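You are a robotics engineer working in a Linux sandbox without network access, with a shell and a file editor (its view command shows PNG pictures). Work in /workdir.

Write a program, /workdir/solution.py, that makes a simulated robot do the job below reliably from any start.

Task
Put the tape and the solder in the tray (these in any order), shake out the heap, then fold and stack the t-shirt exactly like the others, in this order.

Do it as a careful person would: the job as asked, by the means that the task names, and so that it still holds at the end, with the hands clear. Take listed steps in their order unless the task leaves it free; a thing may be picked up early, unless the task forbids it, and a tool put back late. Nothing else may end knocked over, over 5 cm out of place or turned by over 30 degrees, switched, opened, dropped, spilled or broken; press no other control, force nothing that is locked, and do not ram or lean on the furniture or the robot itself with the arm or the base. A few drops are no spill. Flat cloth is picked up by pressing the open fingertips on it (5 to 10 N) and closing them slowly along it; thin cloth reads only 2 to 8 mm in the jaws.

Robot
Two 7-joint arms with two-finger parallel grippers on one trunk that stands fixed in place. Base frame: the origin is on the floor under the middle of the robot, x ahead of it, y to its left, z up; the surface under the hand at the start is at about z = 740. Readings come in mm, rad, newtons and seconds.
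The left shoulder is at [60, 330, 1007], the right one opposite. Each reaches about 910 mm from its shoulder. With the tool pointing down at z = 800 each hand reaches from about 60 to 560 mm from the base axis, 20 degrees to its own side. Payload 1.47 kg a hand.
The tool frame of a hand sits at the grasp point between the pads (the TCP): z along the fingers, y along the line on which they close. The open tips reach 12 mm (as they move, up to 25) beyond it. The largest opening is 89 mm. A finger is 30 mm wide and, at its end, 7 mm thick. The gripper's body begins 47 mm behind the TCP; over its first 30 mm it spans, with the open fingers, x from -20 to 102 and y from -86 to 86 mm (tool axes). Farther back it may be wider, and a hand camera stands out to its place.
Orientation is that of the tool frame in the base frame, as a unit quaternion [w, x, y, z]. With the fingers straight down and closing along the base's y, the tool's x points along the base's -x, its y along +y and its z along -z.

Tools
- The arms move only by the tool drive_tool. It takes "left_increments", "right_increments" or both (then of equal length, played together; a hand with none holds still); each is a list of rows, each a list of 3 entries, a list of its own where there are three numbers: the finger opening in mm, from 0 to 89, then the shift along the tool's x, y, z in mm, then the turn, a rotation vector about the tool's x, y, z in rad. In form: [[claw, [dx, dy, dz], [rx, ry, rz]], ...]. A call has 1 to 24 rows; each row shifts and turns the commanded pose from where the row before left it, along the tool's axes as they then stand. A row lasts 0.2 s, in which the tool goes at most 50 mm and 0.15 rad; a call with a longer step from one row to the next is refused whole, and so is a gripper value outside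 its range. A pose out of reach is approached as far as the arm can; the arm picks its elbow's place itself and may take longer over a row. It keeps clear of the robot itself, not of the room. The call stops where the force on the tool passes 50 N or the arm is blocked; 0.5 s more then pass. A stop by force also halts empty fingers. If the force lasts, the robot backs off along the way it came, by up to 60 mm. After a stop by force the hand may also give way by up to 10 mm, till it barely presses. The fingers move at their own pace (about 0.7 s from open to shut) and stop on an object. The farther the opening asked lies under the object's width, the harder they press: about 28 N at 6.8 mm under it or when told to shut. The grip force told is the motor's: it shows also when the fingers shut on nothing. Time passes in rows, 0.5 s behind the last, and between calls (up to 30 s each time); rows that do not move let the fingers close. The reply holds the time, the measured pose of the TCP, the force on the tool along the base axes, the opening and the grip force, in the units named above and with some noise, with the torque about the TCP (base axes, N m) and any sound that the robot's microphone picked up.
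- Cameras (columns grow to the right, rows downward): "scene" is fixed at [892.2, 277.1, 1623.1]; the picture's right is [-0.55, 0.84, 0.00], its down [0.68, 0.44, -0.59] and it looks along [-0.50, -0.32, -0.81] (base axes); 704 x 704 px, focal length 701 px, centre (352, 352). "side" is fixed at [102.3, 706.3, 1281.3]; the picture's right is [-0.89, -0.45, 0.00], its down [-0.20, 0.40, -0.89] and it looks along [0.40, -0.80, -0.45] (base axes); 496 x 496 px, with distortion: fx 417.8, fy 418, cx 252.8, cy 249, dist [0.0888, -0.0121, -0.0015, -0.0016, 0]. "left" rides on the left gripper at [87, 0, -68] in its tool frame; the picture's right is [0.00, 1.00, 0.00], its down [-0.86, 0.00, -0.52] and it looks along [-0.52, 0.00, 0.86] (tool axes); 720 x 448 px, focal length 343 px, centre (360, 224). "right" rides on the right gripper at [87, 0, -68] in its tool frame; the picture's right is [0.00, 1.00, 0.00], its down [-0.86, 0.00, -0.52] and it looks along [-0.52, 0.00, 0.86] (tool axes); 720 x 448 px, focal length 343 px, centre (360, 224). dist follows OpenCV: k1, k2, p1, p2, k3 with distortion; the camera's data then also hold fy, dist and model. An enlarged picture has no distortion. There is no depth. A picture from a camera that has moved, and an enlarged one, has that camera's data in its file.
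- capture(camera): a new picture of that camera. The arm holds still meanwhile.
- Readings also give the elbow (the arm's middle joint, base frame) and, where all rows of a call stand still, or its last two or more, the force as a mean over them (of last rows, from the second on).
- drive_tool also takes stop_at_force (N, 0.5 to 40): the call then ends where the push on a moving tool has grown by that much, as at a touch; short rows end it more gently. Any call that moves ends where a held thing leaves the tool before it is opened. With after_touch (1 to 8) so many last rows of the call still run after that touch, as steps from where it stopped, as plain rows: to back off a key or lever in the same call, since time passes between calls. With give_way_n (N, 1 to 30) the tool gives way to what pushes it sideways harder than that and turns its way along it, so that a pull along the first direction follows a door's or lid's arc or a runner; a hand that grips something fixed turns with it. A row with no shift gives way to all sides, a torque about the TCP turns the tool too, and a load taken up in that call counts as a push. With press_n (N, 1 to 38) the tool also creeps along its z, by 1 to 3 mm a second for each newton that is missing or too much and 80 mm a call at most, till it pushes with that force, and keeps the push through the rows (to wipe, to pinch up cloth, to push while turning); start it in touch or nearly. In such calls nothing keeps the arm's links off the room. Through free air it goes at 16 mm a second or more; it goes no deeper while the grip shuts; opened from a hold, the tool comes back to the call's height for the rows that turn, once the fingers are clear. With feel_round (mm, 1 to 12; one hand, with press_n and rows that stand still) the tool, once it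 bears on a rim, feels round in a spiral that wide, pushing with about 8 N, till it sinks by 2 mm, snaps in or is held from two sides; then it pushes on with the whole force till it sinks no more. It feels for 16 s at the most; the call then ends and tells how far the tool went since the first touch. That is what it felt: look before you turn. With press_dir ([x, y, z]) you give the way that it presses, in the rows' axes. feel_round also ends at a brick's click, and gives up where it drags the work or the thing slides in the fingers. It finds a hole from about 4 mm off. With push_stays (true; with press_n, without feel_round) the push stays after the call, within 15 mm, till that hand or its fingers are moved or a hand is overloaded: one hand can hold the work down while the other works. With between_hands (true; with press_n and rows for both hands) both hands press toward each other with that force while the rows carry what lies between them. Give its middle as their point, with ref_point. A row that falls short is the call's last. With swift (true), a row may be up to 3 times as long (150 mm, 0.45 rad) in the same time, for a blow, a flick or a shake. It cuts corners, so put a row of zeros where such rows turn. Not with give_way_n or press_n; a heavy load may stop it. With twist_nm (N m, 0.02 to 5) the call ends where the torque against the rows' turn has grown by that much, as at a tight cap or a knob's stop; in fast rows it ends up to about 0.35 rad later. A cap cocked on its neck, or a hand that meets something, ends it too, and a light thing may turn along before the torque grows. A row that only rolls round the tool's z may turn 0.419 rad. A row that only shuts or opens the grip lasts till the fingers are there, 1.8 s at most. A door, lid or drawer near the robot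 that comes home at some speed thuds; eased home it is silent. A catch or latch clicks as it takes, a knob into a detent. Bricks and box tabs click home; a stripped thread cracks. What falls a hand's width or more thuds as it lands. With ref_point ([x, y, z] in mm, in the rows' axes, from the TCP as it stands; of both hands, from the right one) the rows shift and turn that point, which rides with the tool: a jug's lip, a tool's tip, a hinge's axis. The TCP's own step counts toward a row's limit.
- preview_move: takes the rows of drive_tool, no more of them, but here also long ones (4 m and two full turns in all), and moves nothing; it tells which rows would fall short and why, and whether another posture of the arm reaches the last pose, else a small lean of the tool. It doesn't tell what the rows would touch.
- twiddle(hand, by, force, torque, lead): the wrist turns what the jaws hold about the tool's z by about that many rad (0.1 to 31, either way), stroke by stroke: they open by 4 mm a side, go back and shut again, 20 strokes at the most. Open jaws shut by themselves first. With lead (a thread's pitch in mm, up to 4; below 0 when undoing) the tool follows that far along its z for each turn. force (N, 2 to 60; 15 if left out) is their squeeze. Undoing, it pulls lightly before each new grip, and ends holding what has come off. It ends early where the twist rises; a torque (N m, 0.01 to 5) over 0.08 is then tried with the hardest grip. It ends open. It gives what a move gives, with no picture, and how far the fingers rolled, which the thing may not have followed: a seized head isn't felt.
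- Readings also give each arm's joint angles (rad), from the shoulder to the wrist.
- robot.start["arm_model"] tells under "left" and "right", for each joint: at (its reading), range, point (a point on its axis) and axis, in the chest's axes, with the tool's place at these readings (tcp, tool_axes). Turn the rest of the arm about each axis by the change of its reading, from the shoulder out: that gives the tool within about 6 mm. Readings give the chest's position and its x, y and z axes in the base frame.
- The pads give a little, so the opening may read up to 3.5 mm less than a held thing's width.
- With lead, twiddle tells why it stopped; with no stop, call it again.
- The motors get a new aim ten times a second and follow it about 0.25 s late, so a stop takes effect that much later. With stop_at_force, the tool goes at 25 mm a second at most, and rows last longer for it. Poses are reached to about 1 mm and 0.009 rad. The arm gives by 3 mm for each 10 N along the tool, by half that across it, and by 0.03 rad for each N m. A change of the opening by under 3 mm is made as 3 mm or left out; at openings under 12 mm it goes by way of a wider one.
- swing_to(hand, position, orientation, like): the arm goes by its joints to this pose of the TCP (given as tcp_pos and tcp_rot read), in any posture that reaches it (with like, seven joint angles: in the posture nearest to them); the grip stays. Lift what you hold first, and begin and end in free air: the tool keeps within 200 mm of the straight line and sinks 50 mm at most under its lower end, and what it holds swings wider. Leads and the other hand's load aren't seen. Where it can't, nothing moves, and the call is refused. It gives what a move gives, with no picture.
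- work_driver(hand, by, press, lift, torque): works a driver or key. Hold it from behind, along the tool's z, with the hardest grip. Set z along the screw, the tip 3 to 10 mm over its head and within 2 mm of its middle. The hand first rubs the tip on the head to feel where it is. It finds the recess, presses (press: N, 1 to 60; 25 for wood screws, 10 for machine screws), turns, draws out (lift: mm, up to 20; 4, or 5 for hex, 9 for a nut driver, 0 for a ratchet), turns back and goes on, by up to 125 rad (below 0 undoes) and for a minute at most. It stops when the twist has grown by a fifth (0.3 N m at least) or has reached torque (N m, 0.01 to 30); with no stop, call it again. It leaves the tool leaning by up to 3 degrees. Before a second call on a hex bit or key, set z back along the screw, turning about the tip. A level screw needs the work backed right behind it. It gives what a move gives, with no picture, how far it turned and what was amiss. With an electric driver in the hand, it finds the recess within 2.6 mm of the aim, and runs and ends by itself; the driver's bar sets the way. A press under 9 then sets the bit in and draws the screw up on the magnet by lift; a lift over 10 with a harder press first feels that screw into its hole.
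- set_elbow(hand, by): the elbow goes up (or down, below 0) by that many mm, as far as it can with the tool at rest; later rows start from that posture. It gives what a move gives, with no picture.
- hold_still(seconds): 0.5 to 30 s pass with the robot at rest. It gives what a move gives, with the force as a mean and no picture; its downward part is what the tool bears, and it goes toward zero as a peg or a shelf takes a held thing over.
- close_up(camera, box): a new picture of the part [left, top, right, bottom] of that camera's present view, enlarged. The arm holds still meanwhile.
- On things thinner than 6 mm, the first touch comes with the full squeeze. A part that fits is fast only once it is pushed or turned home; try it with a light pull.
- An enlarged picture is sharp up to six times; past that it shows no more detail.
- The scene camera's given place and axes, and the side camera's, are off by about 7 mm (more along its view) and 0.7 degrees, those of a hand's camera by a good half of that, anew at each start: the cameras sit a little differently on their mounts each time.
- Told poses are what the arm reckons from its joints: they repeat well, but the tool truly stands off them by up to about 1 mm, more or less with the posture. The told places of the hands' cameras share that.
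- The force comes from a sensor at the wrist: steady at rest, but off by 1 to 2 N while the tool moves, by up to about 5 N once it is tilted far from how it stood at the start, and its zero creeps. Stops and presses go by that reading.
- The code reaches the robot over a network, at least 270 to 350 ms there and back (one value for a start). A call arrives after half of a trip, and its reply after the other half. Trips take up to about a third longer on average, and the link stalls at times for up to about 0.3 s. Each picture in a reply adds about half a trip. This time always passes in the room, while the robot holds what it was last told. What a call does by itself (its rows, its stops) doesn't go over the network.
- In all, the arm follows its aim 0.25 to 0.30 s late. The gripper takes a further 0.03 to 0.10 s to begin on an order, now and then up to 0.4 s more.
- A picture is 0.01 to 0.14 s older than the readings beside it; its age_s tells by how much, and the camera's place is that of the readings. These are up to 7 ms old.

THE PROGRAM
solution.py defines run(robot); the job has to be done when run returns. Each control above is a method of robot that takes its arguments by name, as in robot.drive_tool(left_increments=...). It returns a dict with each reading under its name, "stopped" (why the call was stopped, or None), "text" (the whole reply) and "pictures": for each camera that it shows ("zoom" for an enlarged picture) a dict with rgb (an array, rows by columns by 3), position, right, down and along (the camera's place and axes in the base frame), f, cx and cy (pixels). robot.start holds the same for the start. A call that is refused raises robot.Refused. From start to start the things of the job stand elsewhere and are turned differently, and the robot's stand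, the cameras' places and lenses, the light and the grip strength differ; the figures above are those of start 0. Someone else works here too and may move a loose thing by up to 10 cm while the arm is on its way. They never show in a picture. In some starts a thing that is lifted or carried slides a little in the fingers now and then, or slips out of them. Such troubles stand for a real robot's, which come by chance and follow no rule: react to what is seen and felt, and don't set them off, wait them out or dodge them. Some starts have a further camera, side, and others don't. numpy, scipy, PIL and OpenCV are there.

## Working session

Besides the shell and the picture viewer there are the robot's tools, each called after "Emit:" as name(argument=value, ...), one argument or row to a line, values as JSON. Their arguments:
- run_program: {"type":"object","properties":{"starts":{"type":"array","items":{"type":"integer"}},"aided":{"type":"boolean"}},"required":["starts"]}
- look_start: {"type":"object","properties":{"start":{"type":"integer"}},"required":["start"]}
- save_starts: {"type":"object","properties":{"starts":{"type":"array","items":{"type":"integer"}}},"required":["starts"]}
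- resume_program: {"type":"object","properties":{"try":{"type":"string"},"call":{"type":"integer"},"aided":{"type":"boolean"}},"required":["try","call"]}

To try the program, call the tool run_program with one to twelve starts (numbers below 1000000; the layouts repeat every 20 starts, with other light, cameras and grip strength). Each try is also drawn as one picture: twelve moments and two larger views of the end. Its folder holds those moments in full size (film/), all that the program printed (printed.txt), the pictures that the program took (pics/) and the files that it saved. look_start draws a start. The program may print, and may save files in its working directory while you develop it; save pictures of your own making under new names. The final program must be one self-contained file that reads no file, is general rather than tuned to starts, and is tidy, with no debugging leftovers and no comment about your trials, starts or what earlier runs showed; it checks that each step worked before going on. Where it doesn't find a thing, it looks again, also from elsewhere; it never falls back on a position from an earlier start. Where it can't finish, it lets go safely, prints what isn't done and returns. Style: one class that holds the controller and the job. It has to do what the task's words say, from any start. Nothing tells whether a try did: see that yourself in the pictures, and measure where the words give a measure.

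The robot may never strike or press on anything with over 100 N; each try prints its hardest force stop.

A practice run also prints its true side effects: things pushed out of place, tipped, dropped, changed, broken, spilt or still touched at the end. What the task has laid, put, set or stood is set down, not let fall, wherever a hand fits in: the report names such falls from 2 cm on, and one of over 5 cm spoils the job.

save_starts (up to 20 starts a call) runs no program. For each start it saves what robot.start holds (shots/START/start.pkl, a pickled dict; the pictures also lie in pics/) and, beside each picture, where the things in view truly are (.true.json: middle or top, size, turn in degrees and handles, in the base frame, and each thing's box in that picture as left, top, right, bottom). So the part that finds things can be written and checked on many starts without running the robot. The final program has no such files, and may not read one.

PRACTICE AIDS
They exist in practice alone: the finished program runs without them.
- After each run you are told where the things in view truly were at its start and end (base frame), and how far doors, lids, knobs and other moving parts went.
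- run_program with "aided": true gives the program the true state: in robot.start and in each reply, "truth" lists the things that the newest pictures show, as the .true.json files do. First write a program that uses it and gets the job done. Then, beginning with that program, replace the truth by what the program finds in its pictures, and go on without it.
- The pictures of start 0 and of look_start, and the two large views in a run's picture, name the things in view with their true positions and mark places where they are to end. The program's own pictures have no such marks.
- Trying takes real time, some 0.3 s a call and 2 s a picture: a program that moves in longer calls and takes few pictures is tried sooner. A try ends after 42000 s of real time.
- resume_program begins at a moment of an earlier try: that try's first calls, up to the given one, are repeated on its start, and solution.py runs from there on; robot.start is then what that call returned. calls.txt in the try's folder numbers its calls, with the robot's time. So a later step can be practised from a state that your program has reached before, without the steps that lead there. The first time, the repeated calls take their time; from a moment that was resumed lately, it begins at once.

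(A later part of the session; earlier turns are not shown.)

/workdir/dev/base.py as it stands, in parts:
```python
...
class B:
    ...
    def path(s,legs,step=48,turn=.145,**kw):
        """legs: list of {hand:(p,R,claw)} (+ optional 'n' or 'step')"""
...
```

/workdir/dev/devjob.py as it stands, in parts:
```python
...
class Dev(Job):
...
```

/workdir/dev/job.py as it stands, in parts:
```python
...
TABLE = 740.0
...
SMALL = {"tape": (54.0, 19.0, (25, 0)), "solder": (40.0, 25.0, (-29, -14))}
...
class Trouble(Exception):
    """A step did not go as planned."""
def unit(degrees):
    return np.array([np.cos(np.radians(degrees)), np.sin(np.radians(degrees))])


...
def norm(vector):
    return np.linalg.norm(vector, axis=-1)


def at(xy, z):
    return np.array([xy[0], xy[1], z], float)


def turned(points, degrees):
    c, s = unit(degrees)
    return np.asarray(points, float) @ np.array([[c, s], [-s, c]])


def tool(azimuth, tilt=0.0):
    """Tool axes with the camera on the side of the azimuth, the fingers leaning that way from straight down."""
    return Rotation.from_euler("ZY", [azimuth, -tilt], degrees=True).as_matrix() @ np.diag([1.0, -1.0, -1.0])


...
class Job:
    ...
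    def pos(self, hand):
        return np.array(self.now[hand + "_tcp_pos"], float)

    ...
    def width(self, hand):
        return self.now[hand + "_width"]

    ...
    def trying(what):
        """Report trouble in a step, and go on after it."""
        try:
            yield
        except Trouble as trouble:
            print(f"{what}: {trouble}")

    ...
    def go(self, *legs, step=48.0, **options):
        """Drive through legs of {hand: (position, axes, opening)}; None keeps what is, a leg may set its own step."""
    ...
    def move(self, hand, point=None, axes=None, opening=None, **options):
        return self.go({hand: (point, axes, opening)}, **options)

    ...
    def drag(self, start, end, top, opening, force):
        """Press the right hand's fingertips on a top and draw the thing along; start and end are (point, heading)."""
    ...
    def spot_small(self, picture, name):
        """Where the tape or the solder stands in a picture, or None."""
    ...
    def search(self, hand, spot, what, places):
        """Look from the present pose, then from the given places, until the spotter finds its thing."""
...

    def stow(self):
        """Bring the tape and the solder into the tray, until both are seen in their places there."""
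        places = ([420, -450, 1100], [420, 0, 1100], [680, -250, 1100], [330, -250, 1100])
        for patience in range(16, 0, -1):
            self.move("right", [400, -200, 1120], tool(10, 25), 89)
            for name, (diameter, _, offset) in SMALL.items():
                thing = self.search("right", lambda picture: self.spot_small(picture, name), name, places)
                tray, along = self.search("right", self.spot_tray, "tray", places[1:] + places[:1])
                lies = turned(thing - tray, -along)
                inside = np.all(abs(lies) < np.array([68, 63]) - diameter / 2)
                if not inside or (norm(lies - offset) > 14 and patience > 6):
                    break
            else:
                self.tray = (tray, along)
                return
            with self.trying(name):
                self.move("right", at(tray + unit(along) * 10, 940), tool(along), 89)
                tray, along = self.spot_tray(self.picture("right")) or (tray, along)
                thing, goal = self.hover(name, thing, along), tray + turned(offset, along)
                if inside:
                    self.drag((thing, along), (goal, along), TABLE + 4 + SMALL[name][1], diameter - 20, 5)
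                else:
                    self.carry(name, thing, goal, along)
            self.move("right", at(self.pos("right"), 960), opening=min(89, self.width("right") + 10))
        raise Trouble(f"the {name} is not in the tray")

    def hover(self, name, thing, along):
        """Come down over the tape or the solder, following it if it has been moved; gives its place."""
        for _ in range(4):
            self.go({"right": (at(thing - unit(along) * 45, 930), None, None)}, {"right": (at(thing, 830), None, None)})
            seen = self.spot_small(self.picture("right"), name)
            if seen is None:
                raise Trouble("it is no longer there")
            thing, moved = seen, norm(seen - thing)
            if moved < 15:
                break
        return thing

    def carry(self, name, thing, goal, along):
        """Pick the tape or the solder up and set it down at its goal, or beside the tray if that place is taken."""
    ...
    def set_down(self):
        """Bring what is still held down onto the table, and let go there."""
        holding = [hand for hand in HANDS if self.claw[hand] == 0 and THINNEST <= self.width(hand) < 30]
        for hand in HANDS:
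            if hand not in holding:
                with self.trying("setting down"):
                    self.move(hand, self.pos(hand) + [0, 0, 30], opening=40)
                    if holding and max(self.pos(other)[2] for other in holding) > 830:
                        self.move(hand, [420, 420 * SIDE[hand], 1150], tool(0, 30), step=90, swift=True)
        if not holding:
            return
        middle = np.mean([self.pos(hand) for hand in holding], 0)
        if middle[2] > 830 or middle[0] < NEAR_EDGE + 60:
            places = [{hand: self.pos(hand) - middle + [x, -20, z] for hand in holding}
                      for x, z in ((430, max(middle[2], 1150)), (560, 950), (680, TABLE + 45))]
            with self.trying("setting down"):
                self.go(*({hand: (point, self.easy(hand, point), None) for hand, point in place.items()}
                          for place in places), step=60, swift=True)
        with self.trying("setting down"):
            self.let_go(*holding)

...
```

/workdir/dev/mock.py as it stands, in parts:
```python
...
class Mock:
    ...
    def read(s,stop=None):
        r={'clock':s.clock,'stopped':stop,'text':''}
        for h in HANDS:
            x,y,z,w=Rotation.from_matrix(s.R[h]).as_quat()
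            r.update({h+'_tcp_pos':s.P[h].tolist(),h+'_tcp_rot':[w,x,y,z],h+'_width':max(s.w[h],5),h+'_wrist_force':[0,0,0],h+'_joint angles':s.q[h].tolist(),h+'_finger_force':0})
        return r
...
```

View /workdir/runs/034_start14/film.png

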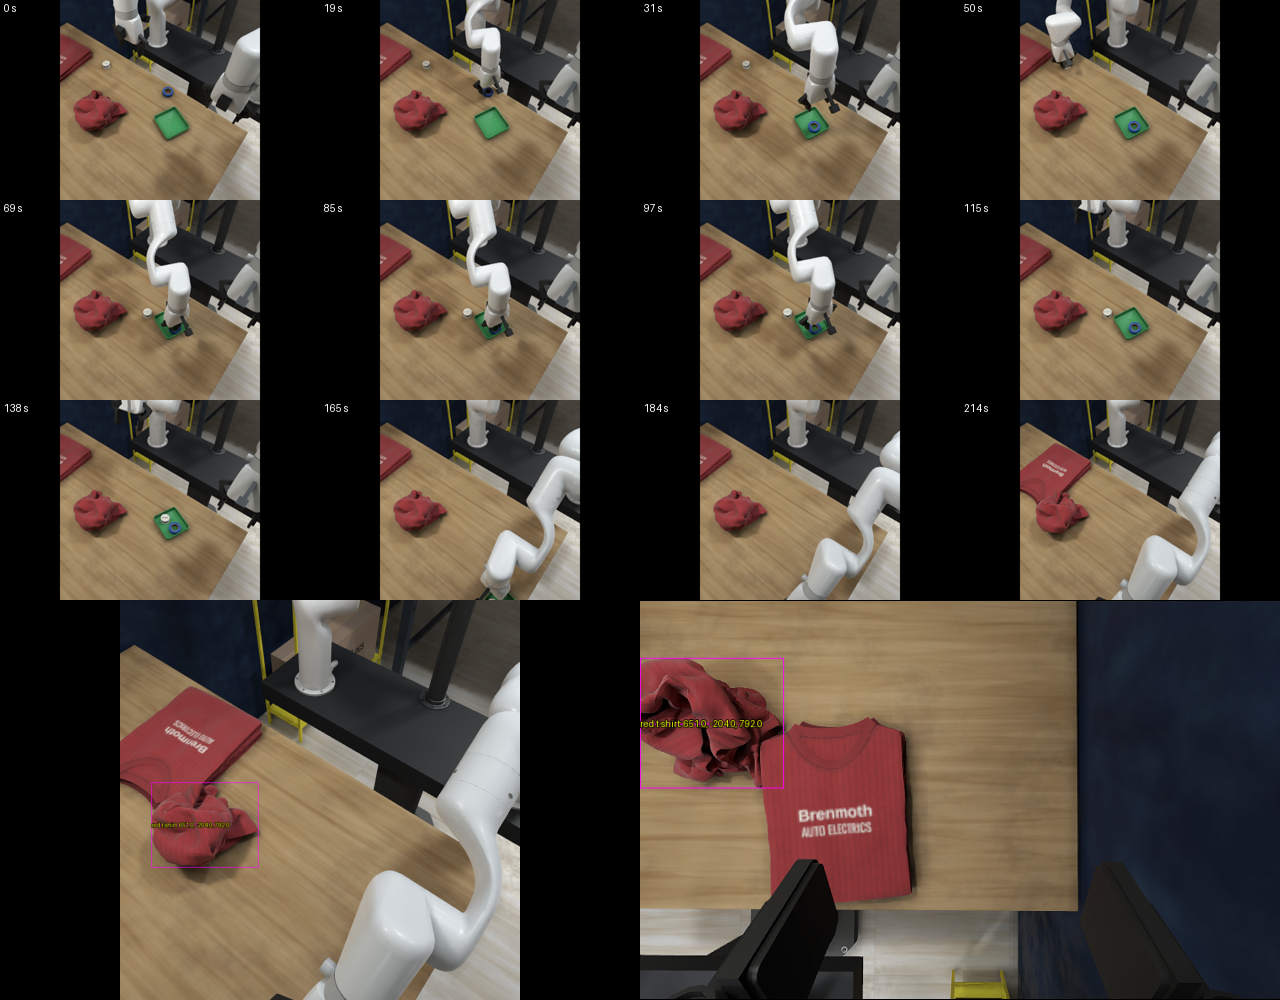

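```bash
cd /workdir; python3 - <<'E'
s=open('dev/job.py').read()
def sub(a,b,n=1):
    global s
    assert s.count(a)==n,(a,s.count(a)); s=s.replace(a,b)
def block(start,end,new):
    global s
    i=s.index(start); k=s.index(end,i); s=s[:i]+new+s[k:]
block('    def stow(self):','    def hover(','''    def stow(self):
        """Bring the tape and the solder into the tray, until both are seen in their places there."""
        places = ([400, -200, 1120], [420, -450, 1100], [420, 0, 1100], [680, -250, 1100], [330, -250, 1100])
        self.tray = self.search("right", self.spot_tray, "tray", places)
        for patience in range(16, 0, -1):
            expected, along = self.tray
            self.move("right", at(expected + unit(along) * 10, 950), tool(along), 89)
            tray, along = self.tray = self.search("right", self.spot_tray, "tray", places)
            if norm(tray - expected) > 35:
                continue
            for name, (diameter, height, offset) in SMALL.items():
                thing = self.search("right", lambda picture: self.spot_small(picture, name), name, places)
                lies = turned(thing - tray, -along)
                inside = np.all(abs(lies) < np.array([70, 65]) - diameter / 2)
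                if not inside or (norm(lies - offset) > 14 and patience > 6):
                    break
            else:
                return
            with self.trying(name):
                thing, goal = self.hover(name, thing, along), tray + turned(offset, along)
                if inside:
                    self.drag((thing, along), (goal, along), TABLE + 4 + height, diameter - 20, 5)
                else:
                    self.carry(name, thing, goal, along)
            self.move("right", at(self.pos("right"), 950), opening=min(89, self.width("right") + 10))
        raise Trouble("the tape and the solder are not both in the tray")

''')
sub('''self.go({"right": (at(thing - unit(along) * 45, 930), None, None)}, {"right": (at(thing, 830), None, None)})''',
    '''self.go({"right": (at(thing - unit(along) * 45, 950), tool(along), 89)}, {"right": (at(thing, 830), None, None)})''')
sub('[x, -20, z] for hand in holding','[x, 20, z] for hand in holding')
open('dev/job.py','w').write(s)
E
cat > solution.py <<'E'
import sys; sys.path.insert(0,'/workdir/dev')
from devjob import *
def run(robot):
    j=Dev(robot); j.stow()
E
cp solution.py dev/sol_stow.py
sed -i 's/j=Dev(robot); j.stow()/j=Dev(robot); j.swing("left", [480, 300, 1080], 0, 25); j.swing("right", [450, -200, 1100], 20, 25); j.stow(); j.find_pile(); j.tray_home=j.find_tray(j.tray[0]); j.slide_tray(*TRAY_PARKED); j.survey(); j.slide_tray(*j.tray_home)/' solution.py; cat solution.py
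```

```text
import sys; sys.path.insert(0,'/workdir/dev')
from devjob import *
def run(robot):
    j=Dev(robot); j.swing("left", [480, 300, 1080], 0, 25); j.swing("right", [450, -200, 1100], 20, 25); j.stow(); j.find_pile(); j.tray_home=j.find_tray(j.tray[0]); j.slide_tray(*TRAY_PARKED); j.survey(); j.slide_tray(*j.tray_home)
```

Emit:
run_program(
  starts=[0,1,2,5,7,12,14,16,19,9,13,17],
  aided=true,
)

```text
start 0: the program ran to its end; ended at 163 s after 88 calls; force stops 0; side effects: none; picture: runs/035_start0/film.png
truly, at the start (base frame, mm): tape middle [350.0, -37.0, 749.0], turned -94.0 degrees; tray top [410.0, 95.0, 744.0], turned -107.0 degrees; solder middle [403.0, -437.0, 752.0], turned 97.0 degrees; red t-shirt middle [641.0, -240.0, 793.0], its own corners (two of the hem, then the upper outer ends) [[736.0, -268.0, 742.0], [687.0, -249.0, 741.0], [739.0, -159.0, 753.0], [719.0, -193.0, 744.0]], the middle of its top edge [617.0, -242.0, 833.0], 12% lying open; tray middle [410.0, 95.0, 753.0], turned -107.0 degrees
truly, at the end (base frame, mm): tape middle [422.0, 120.0, 753.0], turned -94.0 degrees; tray top [412.0, 98.0, 744.0], turned -108.0 degrees; solder middle [416.0, 59.0, 756.0], turned 97.0 degrees; red t-shirt middle [641.0, -240.0, 793.0], its own corners (two of the hem, then the upper outer ends) [[736.0, -268.0, 742.0], [687.0, -249.0, 741.0], [739.0, -159.0, 753.0], [719.0, -193.0, 744.0]], the middle of its top edge [617.0, -242.0, 833.0], 12% lying open; tray middle [412.0, 98.0, 753.0], turned -108.0 degrees

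start 1: the program ran to its end; ended at 205 s after 104 calls; force stops 0; side effects: none; picture: runs/035_start1/film.png
truly, at the start (base frame, mm): tape middle [370.0, -86.0, 749.0], turned -104.0 degrees; tray top [475.0, 119.0, 744.0], turned -115.0 degrees; solder middle [386.0, -460.0, 752.0], turned 97.0 degrees; red t-shirt middle [641.0, -240.0, 793.0], its own corners (two of the hem, then the upper outer ends) [[736.0, -268.0, 742.0], [687.0, -249.0, 741.0], [739.0, -159.0, 753.0], [719.0, -193.0, 744.0]], the middle of its top edge [617.0, -242.0, 833.0], 12% lying open; tray middle [475.0, 119.0, 753.0], turned -115.0 degrees
truly, at the end (base frame, mm): tape middle [493.0, 149.0, 753.0], turned -107.0 degrees; tray top [476.0, 125.0, 744.0], turned -115.0 degrees; solder middle [480.0, 92.0, 756.0], turned 98.0 degrees; red t-shirt middle [641.0, -240.0, 793.0], its own corners (two of the hem, then the upper outer ends) [[736.0, -268.0, 742.0], [687.0, -249.0, 741.0], [739.0, -159.0, 753.0], [719.0, -193.0, 744.0]], the middle of its top edge [617.0, -242.0, 833.0], 12% lying open; tray middle [476.0, 125.0, 753.0], turned -115.0 degrees
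tray: the fingers met something
tray: the fingers met something

start 2: the program ran to its end; ended at 164 s after 88 calls; force stops 0; side effects: none; picture: runs/035_start2/film.png
truly, at the start (base frame, mm): tape middle [349.0, -92.0, 749.0], turned -103.0 degrees; tray top [475.0, 88.0, 744.0], turned -73.0 degrees; solder middle [385.0, -419.0, 752.0], turned 61.0 degrees; red t-shirt middle [646.0, -241.0, 779.0], its own corners (two of the hem, then the upper outer ends) [[774.0, -246.0, 742.0], [634.0, -275.0, 741.0], [749.0, -133.0, 742.0], [731.0, -308.0, 741.0]], the middle of its top edge [512.0, -209.0, 744.0], 13% lying open; tray middle [475.0, 88.0, 753.0], turned -73.0 degrees
truly, at the end (base frame, mm): tape middle [468.0, 114.0, 753.0], turned -102.0 degrees; tray top [474.0, 86.0, 744.0], turned -73.0 degrees; solder middle [498.0, 64.0, 756.0], turned 57.0 degrees; red t-shirt middle [646.0, -241.0, 779.0], its own corners (two of the hem, then the upper outer ends) [[774.0, -246.0, 742.0], [634.0, -275.0, 741.0], [749.0, -133.0, 742.0], [731.0, -308.0, 741.0]], the middle of its top edge [512.0, -209.0, 744.0], 13% lying open; tray middle [474.0, 86.0, 753.0], turned -73.0 degrees

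start 5: the program ran to its end; ended at 174 s after 97 calls; force stops 0; side effects: none; picture: runs/035_start5/film.png
truly, at the start (base frame, mm): tape middle [345.0, -86.0, 749.0], turned -66.0 degrees; tray top [458.0, 103.0, 744.0], turned -74.0 degrees; solder middle [369.0, -415.0, 752.0], turned 102.0 degrees; red t-shirt middle [651.0, -219.0, 793.0], its own corners (two of the hem, then the upper outer ends) [[556.0, -192.0, 742.0], [605.0, -210.0, 741.0], [553.0, -300.0, 753.0], [573.0, -267.0, 744.0]], the middle of its top edge [675.0, -217.0, 833.0], 12% lying open; tray middle [458.0, 103.0, 753.0], turned -74.0 degrees
truly, at the end (base frame, mm): tape middle [456.0, 138.0, 753.0], turned -57.0 degrees; tray top [462.0, 105.0, 744.0], turned -73.0 degrees; solder middle [490.0, 81.0, 756.0], turned 103.0 degrees; red t-shirt middle [651.0, -219.0, 793.0], its own corners (two of the hem, then the upper outer ends) [[556.0, -192.0, 742.0], [605.0, -210.0, 741.0], [553.0, -300.0, 753.0], [573.0, -267.0, 744.0]], the middle of its top edge [675.0, -217.0, 833.0], 12% lying open; tray middle [462.0, 105.0, 753.0], turned -73.0 degrees
tape: stopped in row 1 (right hand): the held thing left the tool; the commanded pose is now the measured one

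start 7: the program ran to its end; ended at 173 s after 99 calls; force stops 0; side effects: none; picture: runs/035_start7/film.png
truly, at the start (base frame, mm): tape middle [380.0, -46.0, 749.0], turned -57.0 degrees; tray top [406.0, 91.0, 744.0], turned -99.0 degrees; solder middle [405.0, -417.0, 752.0], turned 90.0 degrees; red t-shirt middle [651.0, -219.0, 793.0], its own corners (two of the hem, then the upper outer ends) [[556.0, -192.0, 742.0], [605.0, -211.0, 741.0], [553.0, -301.0, 753.0], [573.0, -267.0, 744.0]], the middle of its top edge [675.0, -218.0, 833.0], 12% lying open; tray middle [406.0, 91.0, 753.0], turned -99.0 degrees
truly, at the end (base frame, mm): tape middle [410.0, 119.0, 753.0], turned -55.0 degrees; tray top [405.0, 91.0, 744.0], turned -96.0 degrees; solder middle [416.0, 60.0, 756.0], turned 117.0 degrees; red t-shirt middle [651.0, -219.0, 793.0], its own corners (two of the hem, then the upper outer ends) [[556.0, -192.0, 742.0], [605.0, -211.0, 741.0], [553.0, -301.0, 753.0], [573.0, -267.0, 744.0]], the middle of its top edge [675.0, -218.0, 833.0], 12% lying open; tray middle [405.0, 91.0, 753.0], turned -96.0 degrees
solder: stopped in row 11 (right hand): the held thing left the tool; the commanded pose is now the measured one

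start 12: the program ran to its end; ended at 170 s after 88 calls; force stops 0; side effects: none; picture: runs/035_start12/film.png
truly, at the start (base frame, mm): tape middle [346.0, -86.0, 749.0], turned -107.0 degrees; tray top [454.0, 84.0, 744.0], turned -73.0 degrees; solder middle [373.0, -408.0, 752.0], turned 71.0 degrees; red t-shirt middle [651.0, -219.0, 793.0], its own corners (two of the hem, then the upper outer ends) [[556.0, -192.0, 742.0], [605.0, -211.0, 741.0], [553.0, -301.0, 753.0], [573.0, -267.0, 744.0]], the middle of its top edge [675.0, -218.0, 833.0], 12% lying open; tray middle [454.0, 84.0, 753.0], turned -73.0 degrees
truly, at the end (base frame, mm): tape middle [447.0, 108.0, 753.0], turned -107.0 degrees; tray top [454.0, 82.0, 744.0], turned -73.0 degrees; solder middle [478.0, 61.0, 756.0], turned 71.0 degrees; red t-shirt middle [651.0, -219.0, 793.0], its own corners (two of the hem, then the upper outer ends) [[556.0, -192.0, 742.0], [605.0, -211.0, 741.0], [553.0, -301.0, 753.0], [573.0, -267.0, 744.0]], the middle of its top edge [675.0, -218.0, 833.0], 12% lying open; tray middle [454.0, 82.0, 753.0], turned -73.0 degrees

start 14: the program ran to its end; ended at 161 s after 88 calls; force stops 0; side effects: none; picture: runs/035_start14/film.png
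truly, at the start (base frame, mm): tape middle [339.0, -41.0, 749.0], turned -100.0 degrees; tray top [472.0, 78.0, 744.0], turned -112.0 degrees; solder middle [402.0, -423.0, 752.0], turned 103.0 degrees; red t-shirt middle [651.0, -219.0, 793.0], its own corners (two of the hem, then the upper outer ends) [[556.0, -192.0, 742.0], [605.0, -210.0, 741.0], [553.0, -300.0, 753.0], [573.0, -267.0, 744.0]], the middle of its top edge [675.0, -217.0, 833.0], 12% lying open; tray middle [472.0, 78.0, 753.0], turned -112.0 degrees
truly, at the end (base frame, mm): tape middle [482.0, 104.0, 753.0], turned -98.0 degrees; tray top [471.0, 80.0, 744.0], turned -112.0 degrees; solder middle [471.0, 45.0, 756.0], turned 103.0 degrees; red t-shirt middle [651.0, -219.0, 793.0], its own corners (two of the hem, then the upper outer ends) [[556.0, -192.0, 742.0], [605.0, -210.0, 741.0], [553.0, -300.0, 753.0], [573.0, -267.0, 744.0]], the middle of its top edge [675.0, -217.0, 833.0], 12% lying open; tray middle [471.0, 80.0, 753.0], turned -112.0 degrees

start 16: the program ran to its end; ended at 166 s after 88 calls; force stops 0; side effects: none; picture: runs/035_start16/film.png
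truly, at the start (base frame, mm): tape middle [385.0, -33.0, 749.0], turned -117.0 degrees; tray top [449.0, 113.0, 744.0], turned -115.0 degrees; solder middle [398.0, -406.0, 752.0], turned 119.0 degrees; red t-shirt middle [646.0, -241.0, 779.0], its own corners (two of the hem, then the upper outer ends) [[774.0, -246.0, 742.0], [634.0, -275.0, 741.0], [749.0, -133.0, 742.0], [731.0, -308.0, 741.0]], the middle of its top edge [512.0, -209.0, 744.0], 13% lying open; tray middle [449.0, 113.0, 753.0], turned -115.0 degrees
truly, at the end (base frame, mm): tape middle [465.0, 141.0, 753.0], turned -131.0 degrees; tray top [450.0, 115.0, 744.0], turned -114.0 degrees; solder middle [451.0, 78.0, 756.0], turned 119.0 degrees; red t-shirt middle [646.0, -241.0, 779.0], its own corners (two of the hem, then the upper outer ends) [[774.0, -246.0, 742.0], [634.0, -275.0, 741.0], [749.0, -133.0, 742.0], [731.0, -308.0, 741.0]], the middle of its top edge [512.0, -209.0, 744.0], 13% lying open; tray middle [450.0, 115.0, 753.0], turned -114.0 degrees

start 19: the program ran to its end; ended at 169 s after 90 calls; force stops 0; side effects: none; picture: runs/035_start19/film.png
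truly, at the start (base frame, mm): tape middle [365.0, -100.0, 749.0], turned -71.0 degrees; tray top [437.0, 100.0, 744.0], turned -79.0 degrees; solder middle [356.0, -467.0, 752.0], turned 112.0 degrees; red t-shirt middle [651.0, -219.0, 793.0], its own corners (two of the hem, then the upper outer ends) [[556.0, -192.0, 742.0], [605.0, -210.0, 741.0], [553.0, -300.0, 753.0], [573.0, -267.0, 744.0]], the middle of its top edge [675.0, -217.0, 833.0], 12% lying open; tray middle [437.0, 100.0, 753.0], turned -79.0 degrees
truly, at the end (base frame, mm): tape middle [431.0, 126.0, 753.0], turned -70.0 degrees; tray top [436.0, 103.0, 744.0], turned -79.0 degrees; solder middle [457.0, 74.0, 756.0], turned 114.0 degrees; red t-shirt middle [651.0, -219.0, 793.0], its own corners (two of the hem, then the upper outer ends) [[556.0, -192.0, 742.0], [605.0, -210.0, 741.0], [553.0, -300.0, 753.0], [573.0, -267.0, 744.0]], the middle of its top edge [675.0, -217.0, 833.0], 12% lying open; tray middle [436.0, 103.0, 753.0], turned -79.0 degrees

start 9: the program ran to its end; ended at 166 s after 90 calls; force stops 0; side effects: none; picture: runs/035_start9/film.png
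truly, at the start (base frame, mm): tape middle [337.0, -50.0, 749.0], turned -81.0 degrees; tray top [459.0, 87.0, 744.0], turned -75.0 degrees; solder middle [388.0, -409.0, 752.0], turned 103.0 degrees; red t-shirt middle [646.0, -219.0, 779.0], its own corners (two of the hem, then the upper outer ends) [[518.0, -214.0, 742.0], [658.0, -184.0, 741.0], [543.0, -326.0, 742.0], [561.0, -151.0, 741.0]], the middle of its top edge [781.0, -251.0, 744.0], 13% lying open; tray middle [459.0, 87.0, 753.0], turned -75.0 degrees
truly, at the end (base frame, mm): tape middle [458.0, 118.0, 753.0], turned -81.0 degrees; tray top [462.0, 94.0, 744.0], turned -74.0 degrees; solder middle [486.0, 65.0, 756.0], turned 103.0 degrees; red t-shirt middle [646.0, -219.0, 779.0], its own corners (two of the hem, then the upper outer ends) [[518.0, -214.0, 742.0], [658.0, -184.0, 741.0], [543.0, -326.0, 742.0], [561.0, -151.0, 741.0]], the middle of its top edge [781.0, -251.0, 744.0], 13% lying open; tray middle [462.0, 94.0, 753.0], turned -74.0 degrees

start 13: the program ran to its end; ended at 168 s after 88 calls; force stops 0; side effects: none; picture: runs/035_start13/film.png
truly, at the start (base frame, mm): tape middle [366.0, -41.0, 749.0], turned -96.0 degrees; tray top [431.0, 117.0, 744.0], turned -73.0 degrees; solder middle [403.0, -467.0, 752.0], turned 117.0 degrees; red t-shirt middle [641.0, -240.0, 793.0], its own corners (two of the hem, then the upper outer ends) [[736.0, -268.0, 742.0], [687.0, -249.0, 741.0], [739.0, -159.0, 753.0], [719.0, -193.0, 744.0]], the middle of its top edge [617.0, -242.0, 833.0], 12% lying open; tray middle [431.0, 117.0, 753.0], turned -73.0 degrees
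truly, at the end (base frame, mm): tape middle [425.0, 144.0, 753.0], turned -94.0 degrees; tray top [431.0, 121.0, 744.0], turned -73.0 degrees; solder middle [456.0, 93.0, 756.0], turned 118.0 degrees; red t-shirt middle [641.0, -240.0, 793.0], its own corners (two of the hem, then the upper outer ends) [[736.0, -268.0, 742.0], [687.0, -249.0, 741.0], [739.0, -159.0, 753.0], [719.0, -193.0, 744.0]], the middle of its top edge [617.0, -242.0, 833.0], 12% lying open; tray middle [431.0, 121.0, 753.0], turned -73.0 degrees

start 17: the program crashed; ended at 321 s after 182 calls; force stops 0; side effects: solder was let fall 4 cm into its place; picture: runs/035_start17/film.png
truly, at the start (base frame, mm): tape middle [383.0, -36.0, 749.0], turned -67.0 degrees; tray top [458.0, 140.0, 744.0], turned -107.0 degrees; solder middle [354.0, -404.0, 752.0], turned 128.0 degrees; red t-shirt middle [646.0, -241.0, 779.0], its own corners (two of the hem, then the upper outer ends) [[774.0, -246.0, 742.0], [634.0, -275.0, 741.0], [749.0, -133.0, 742.0], [731.0, -308.0, 741.0]], the middle of its top edge [512.0, -209.0, 744.0], 13% lying open; tray middle [458.0, 140.0, 753.0], turned -107.0 degrees
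truly, at the end (base frame, mm): tape middle [468.0, 164.0, 753.0], turned -67.0 degrees; tray top [458.0, 140.0, 744.0], turned -107.0 degrees; solder middle [313.0, -330.0, 760.0], turned 57.0 degrees; red t-shirt middle [646.0, -241.0, 779.0], its own corners (two of the hem, then the upper outer ends) [[774.0, -246.0, 742.0], [634.0, -275.0, 741.0], [749.0, -133.0, 742.0], [731.0, -308.0, 741.0]], the middle of its top edge [512.0, -209.0, 744.0], 13% lying open; tray middle [458.0, 140.0, 753.0], turned -107.0 degrees
solder: stopped in row 5 (right hand): the held thing left the tool; the commanded pose is now the measured one
solder: it is no longer there
solder: it is no longer there
solder: it is no longer there
solder: it is no longer there
solder: it is no longer there
solder: it is no longer there
solder: it is no longer there
solder: it is no longer there
solder: it is no longer there
solder: it is no longer there
solder: it is no longer there
solder: it is no longer there
solder: it is no longer there
solder: it is no longer there
Traceback (most recent call last):
  File "solution.py", line 4, in run
    j=Dev(robot); j.swing("left", [480, 300, 1080], 0, 25); j.swing("right", [450, -200, 1100], 20, 25); j.stow(); j.find_pile(); j.tray_home=j.find_tray(j.tray[0]); j.slide_tray(*TRAY_PARKED); j.survey(); j.slide_tray(*j.tray_home)
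                                                                                                         ~~~~~~^^
  File "/workdir/dev/job.py", line 311, in stow
    raise Trouble("the tape and the solder are not both in the tray")
job.Trouble: the tape and the solder are not both in the tray
```

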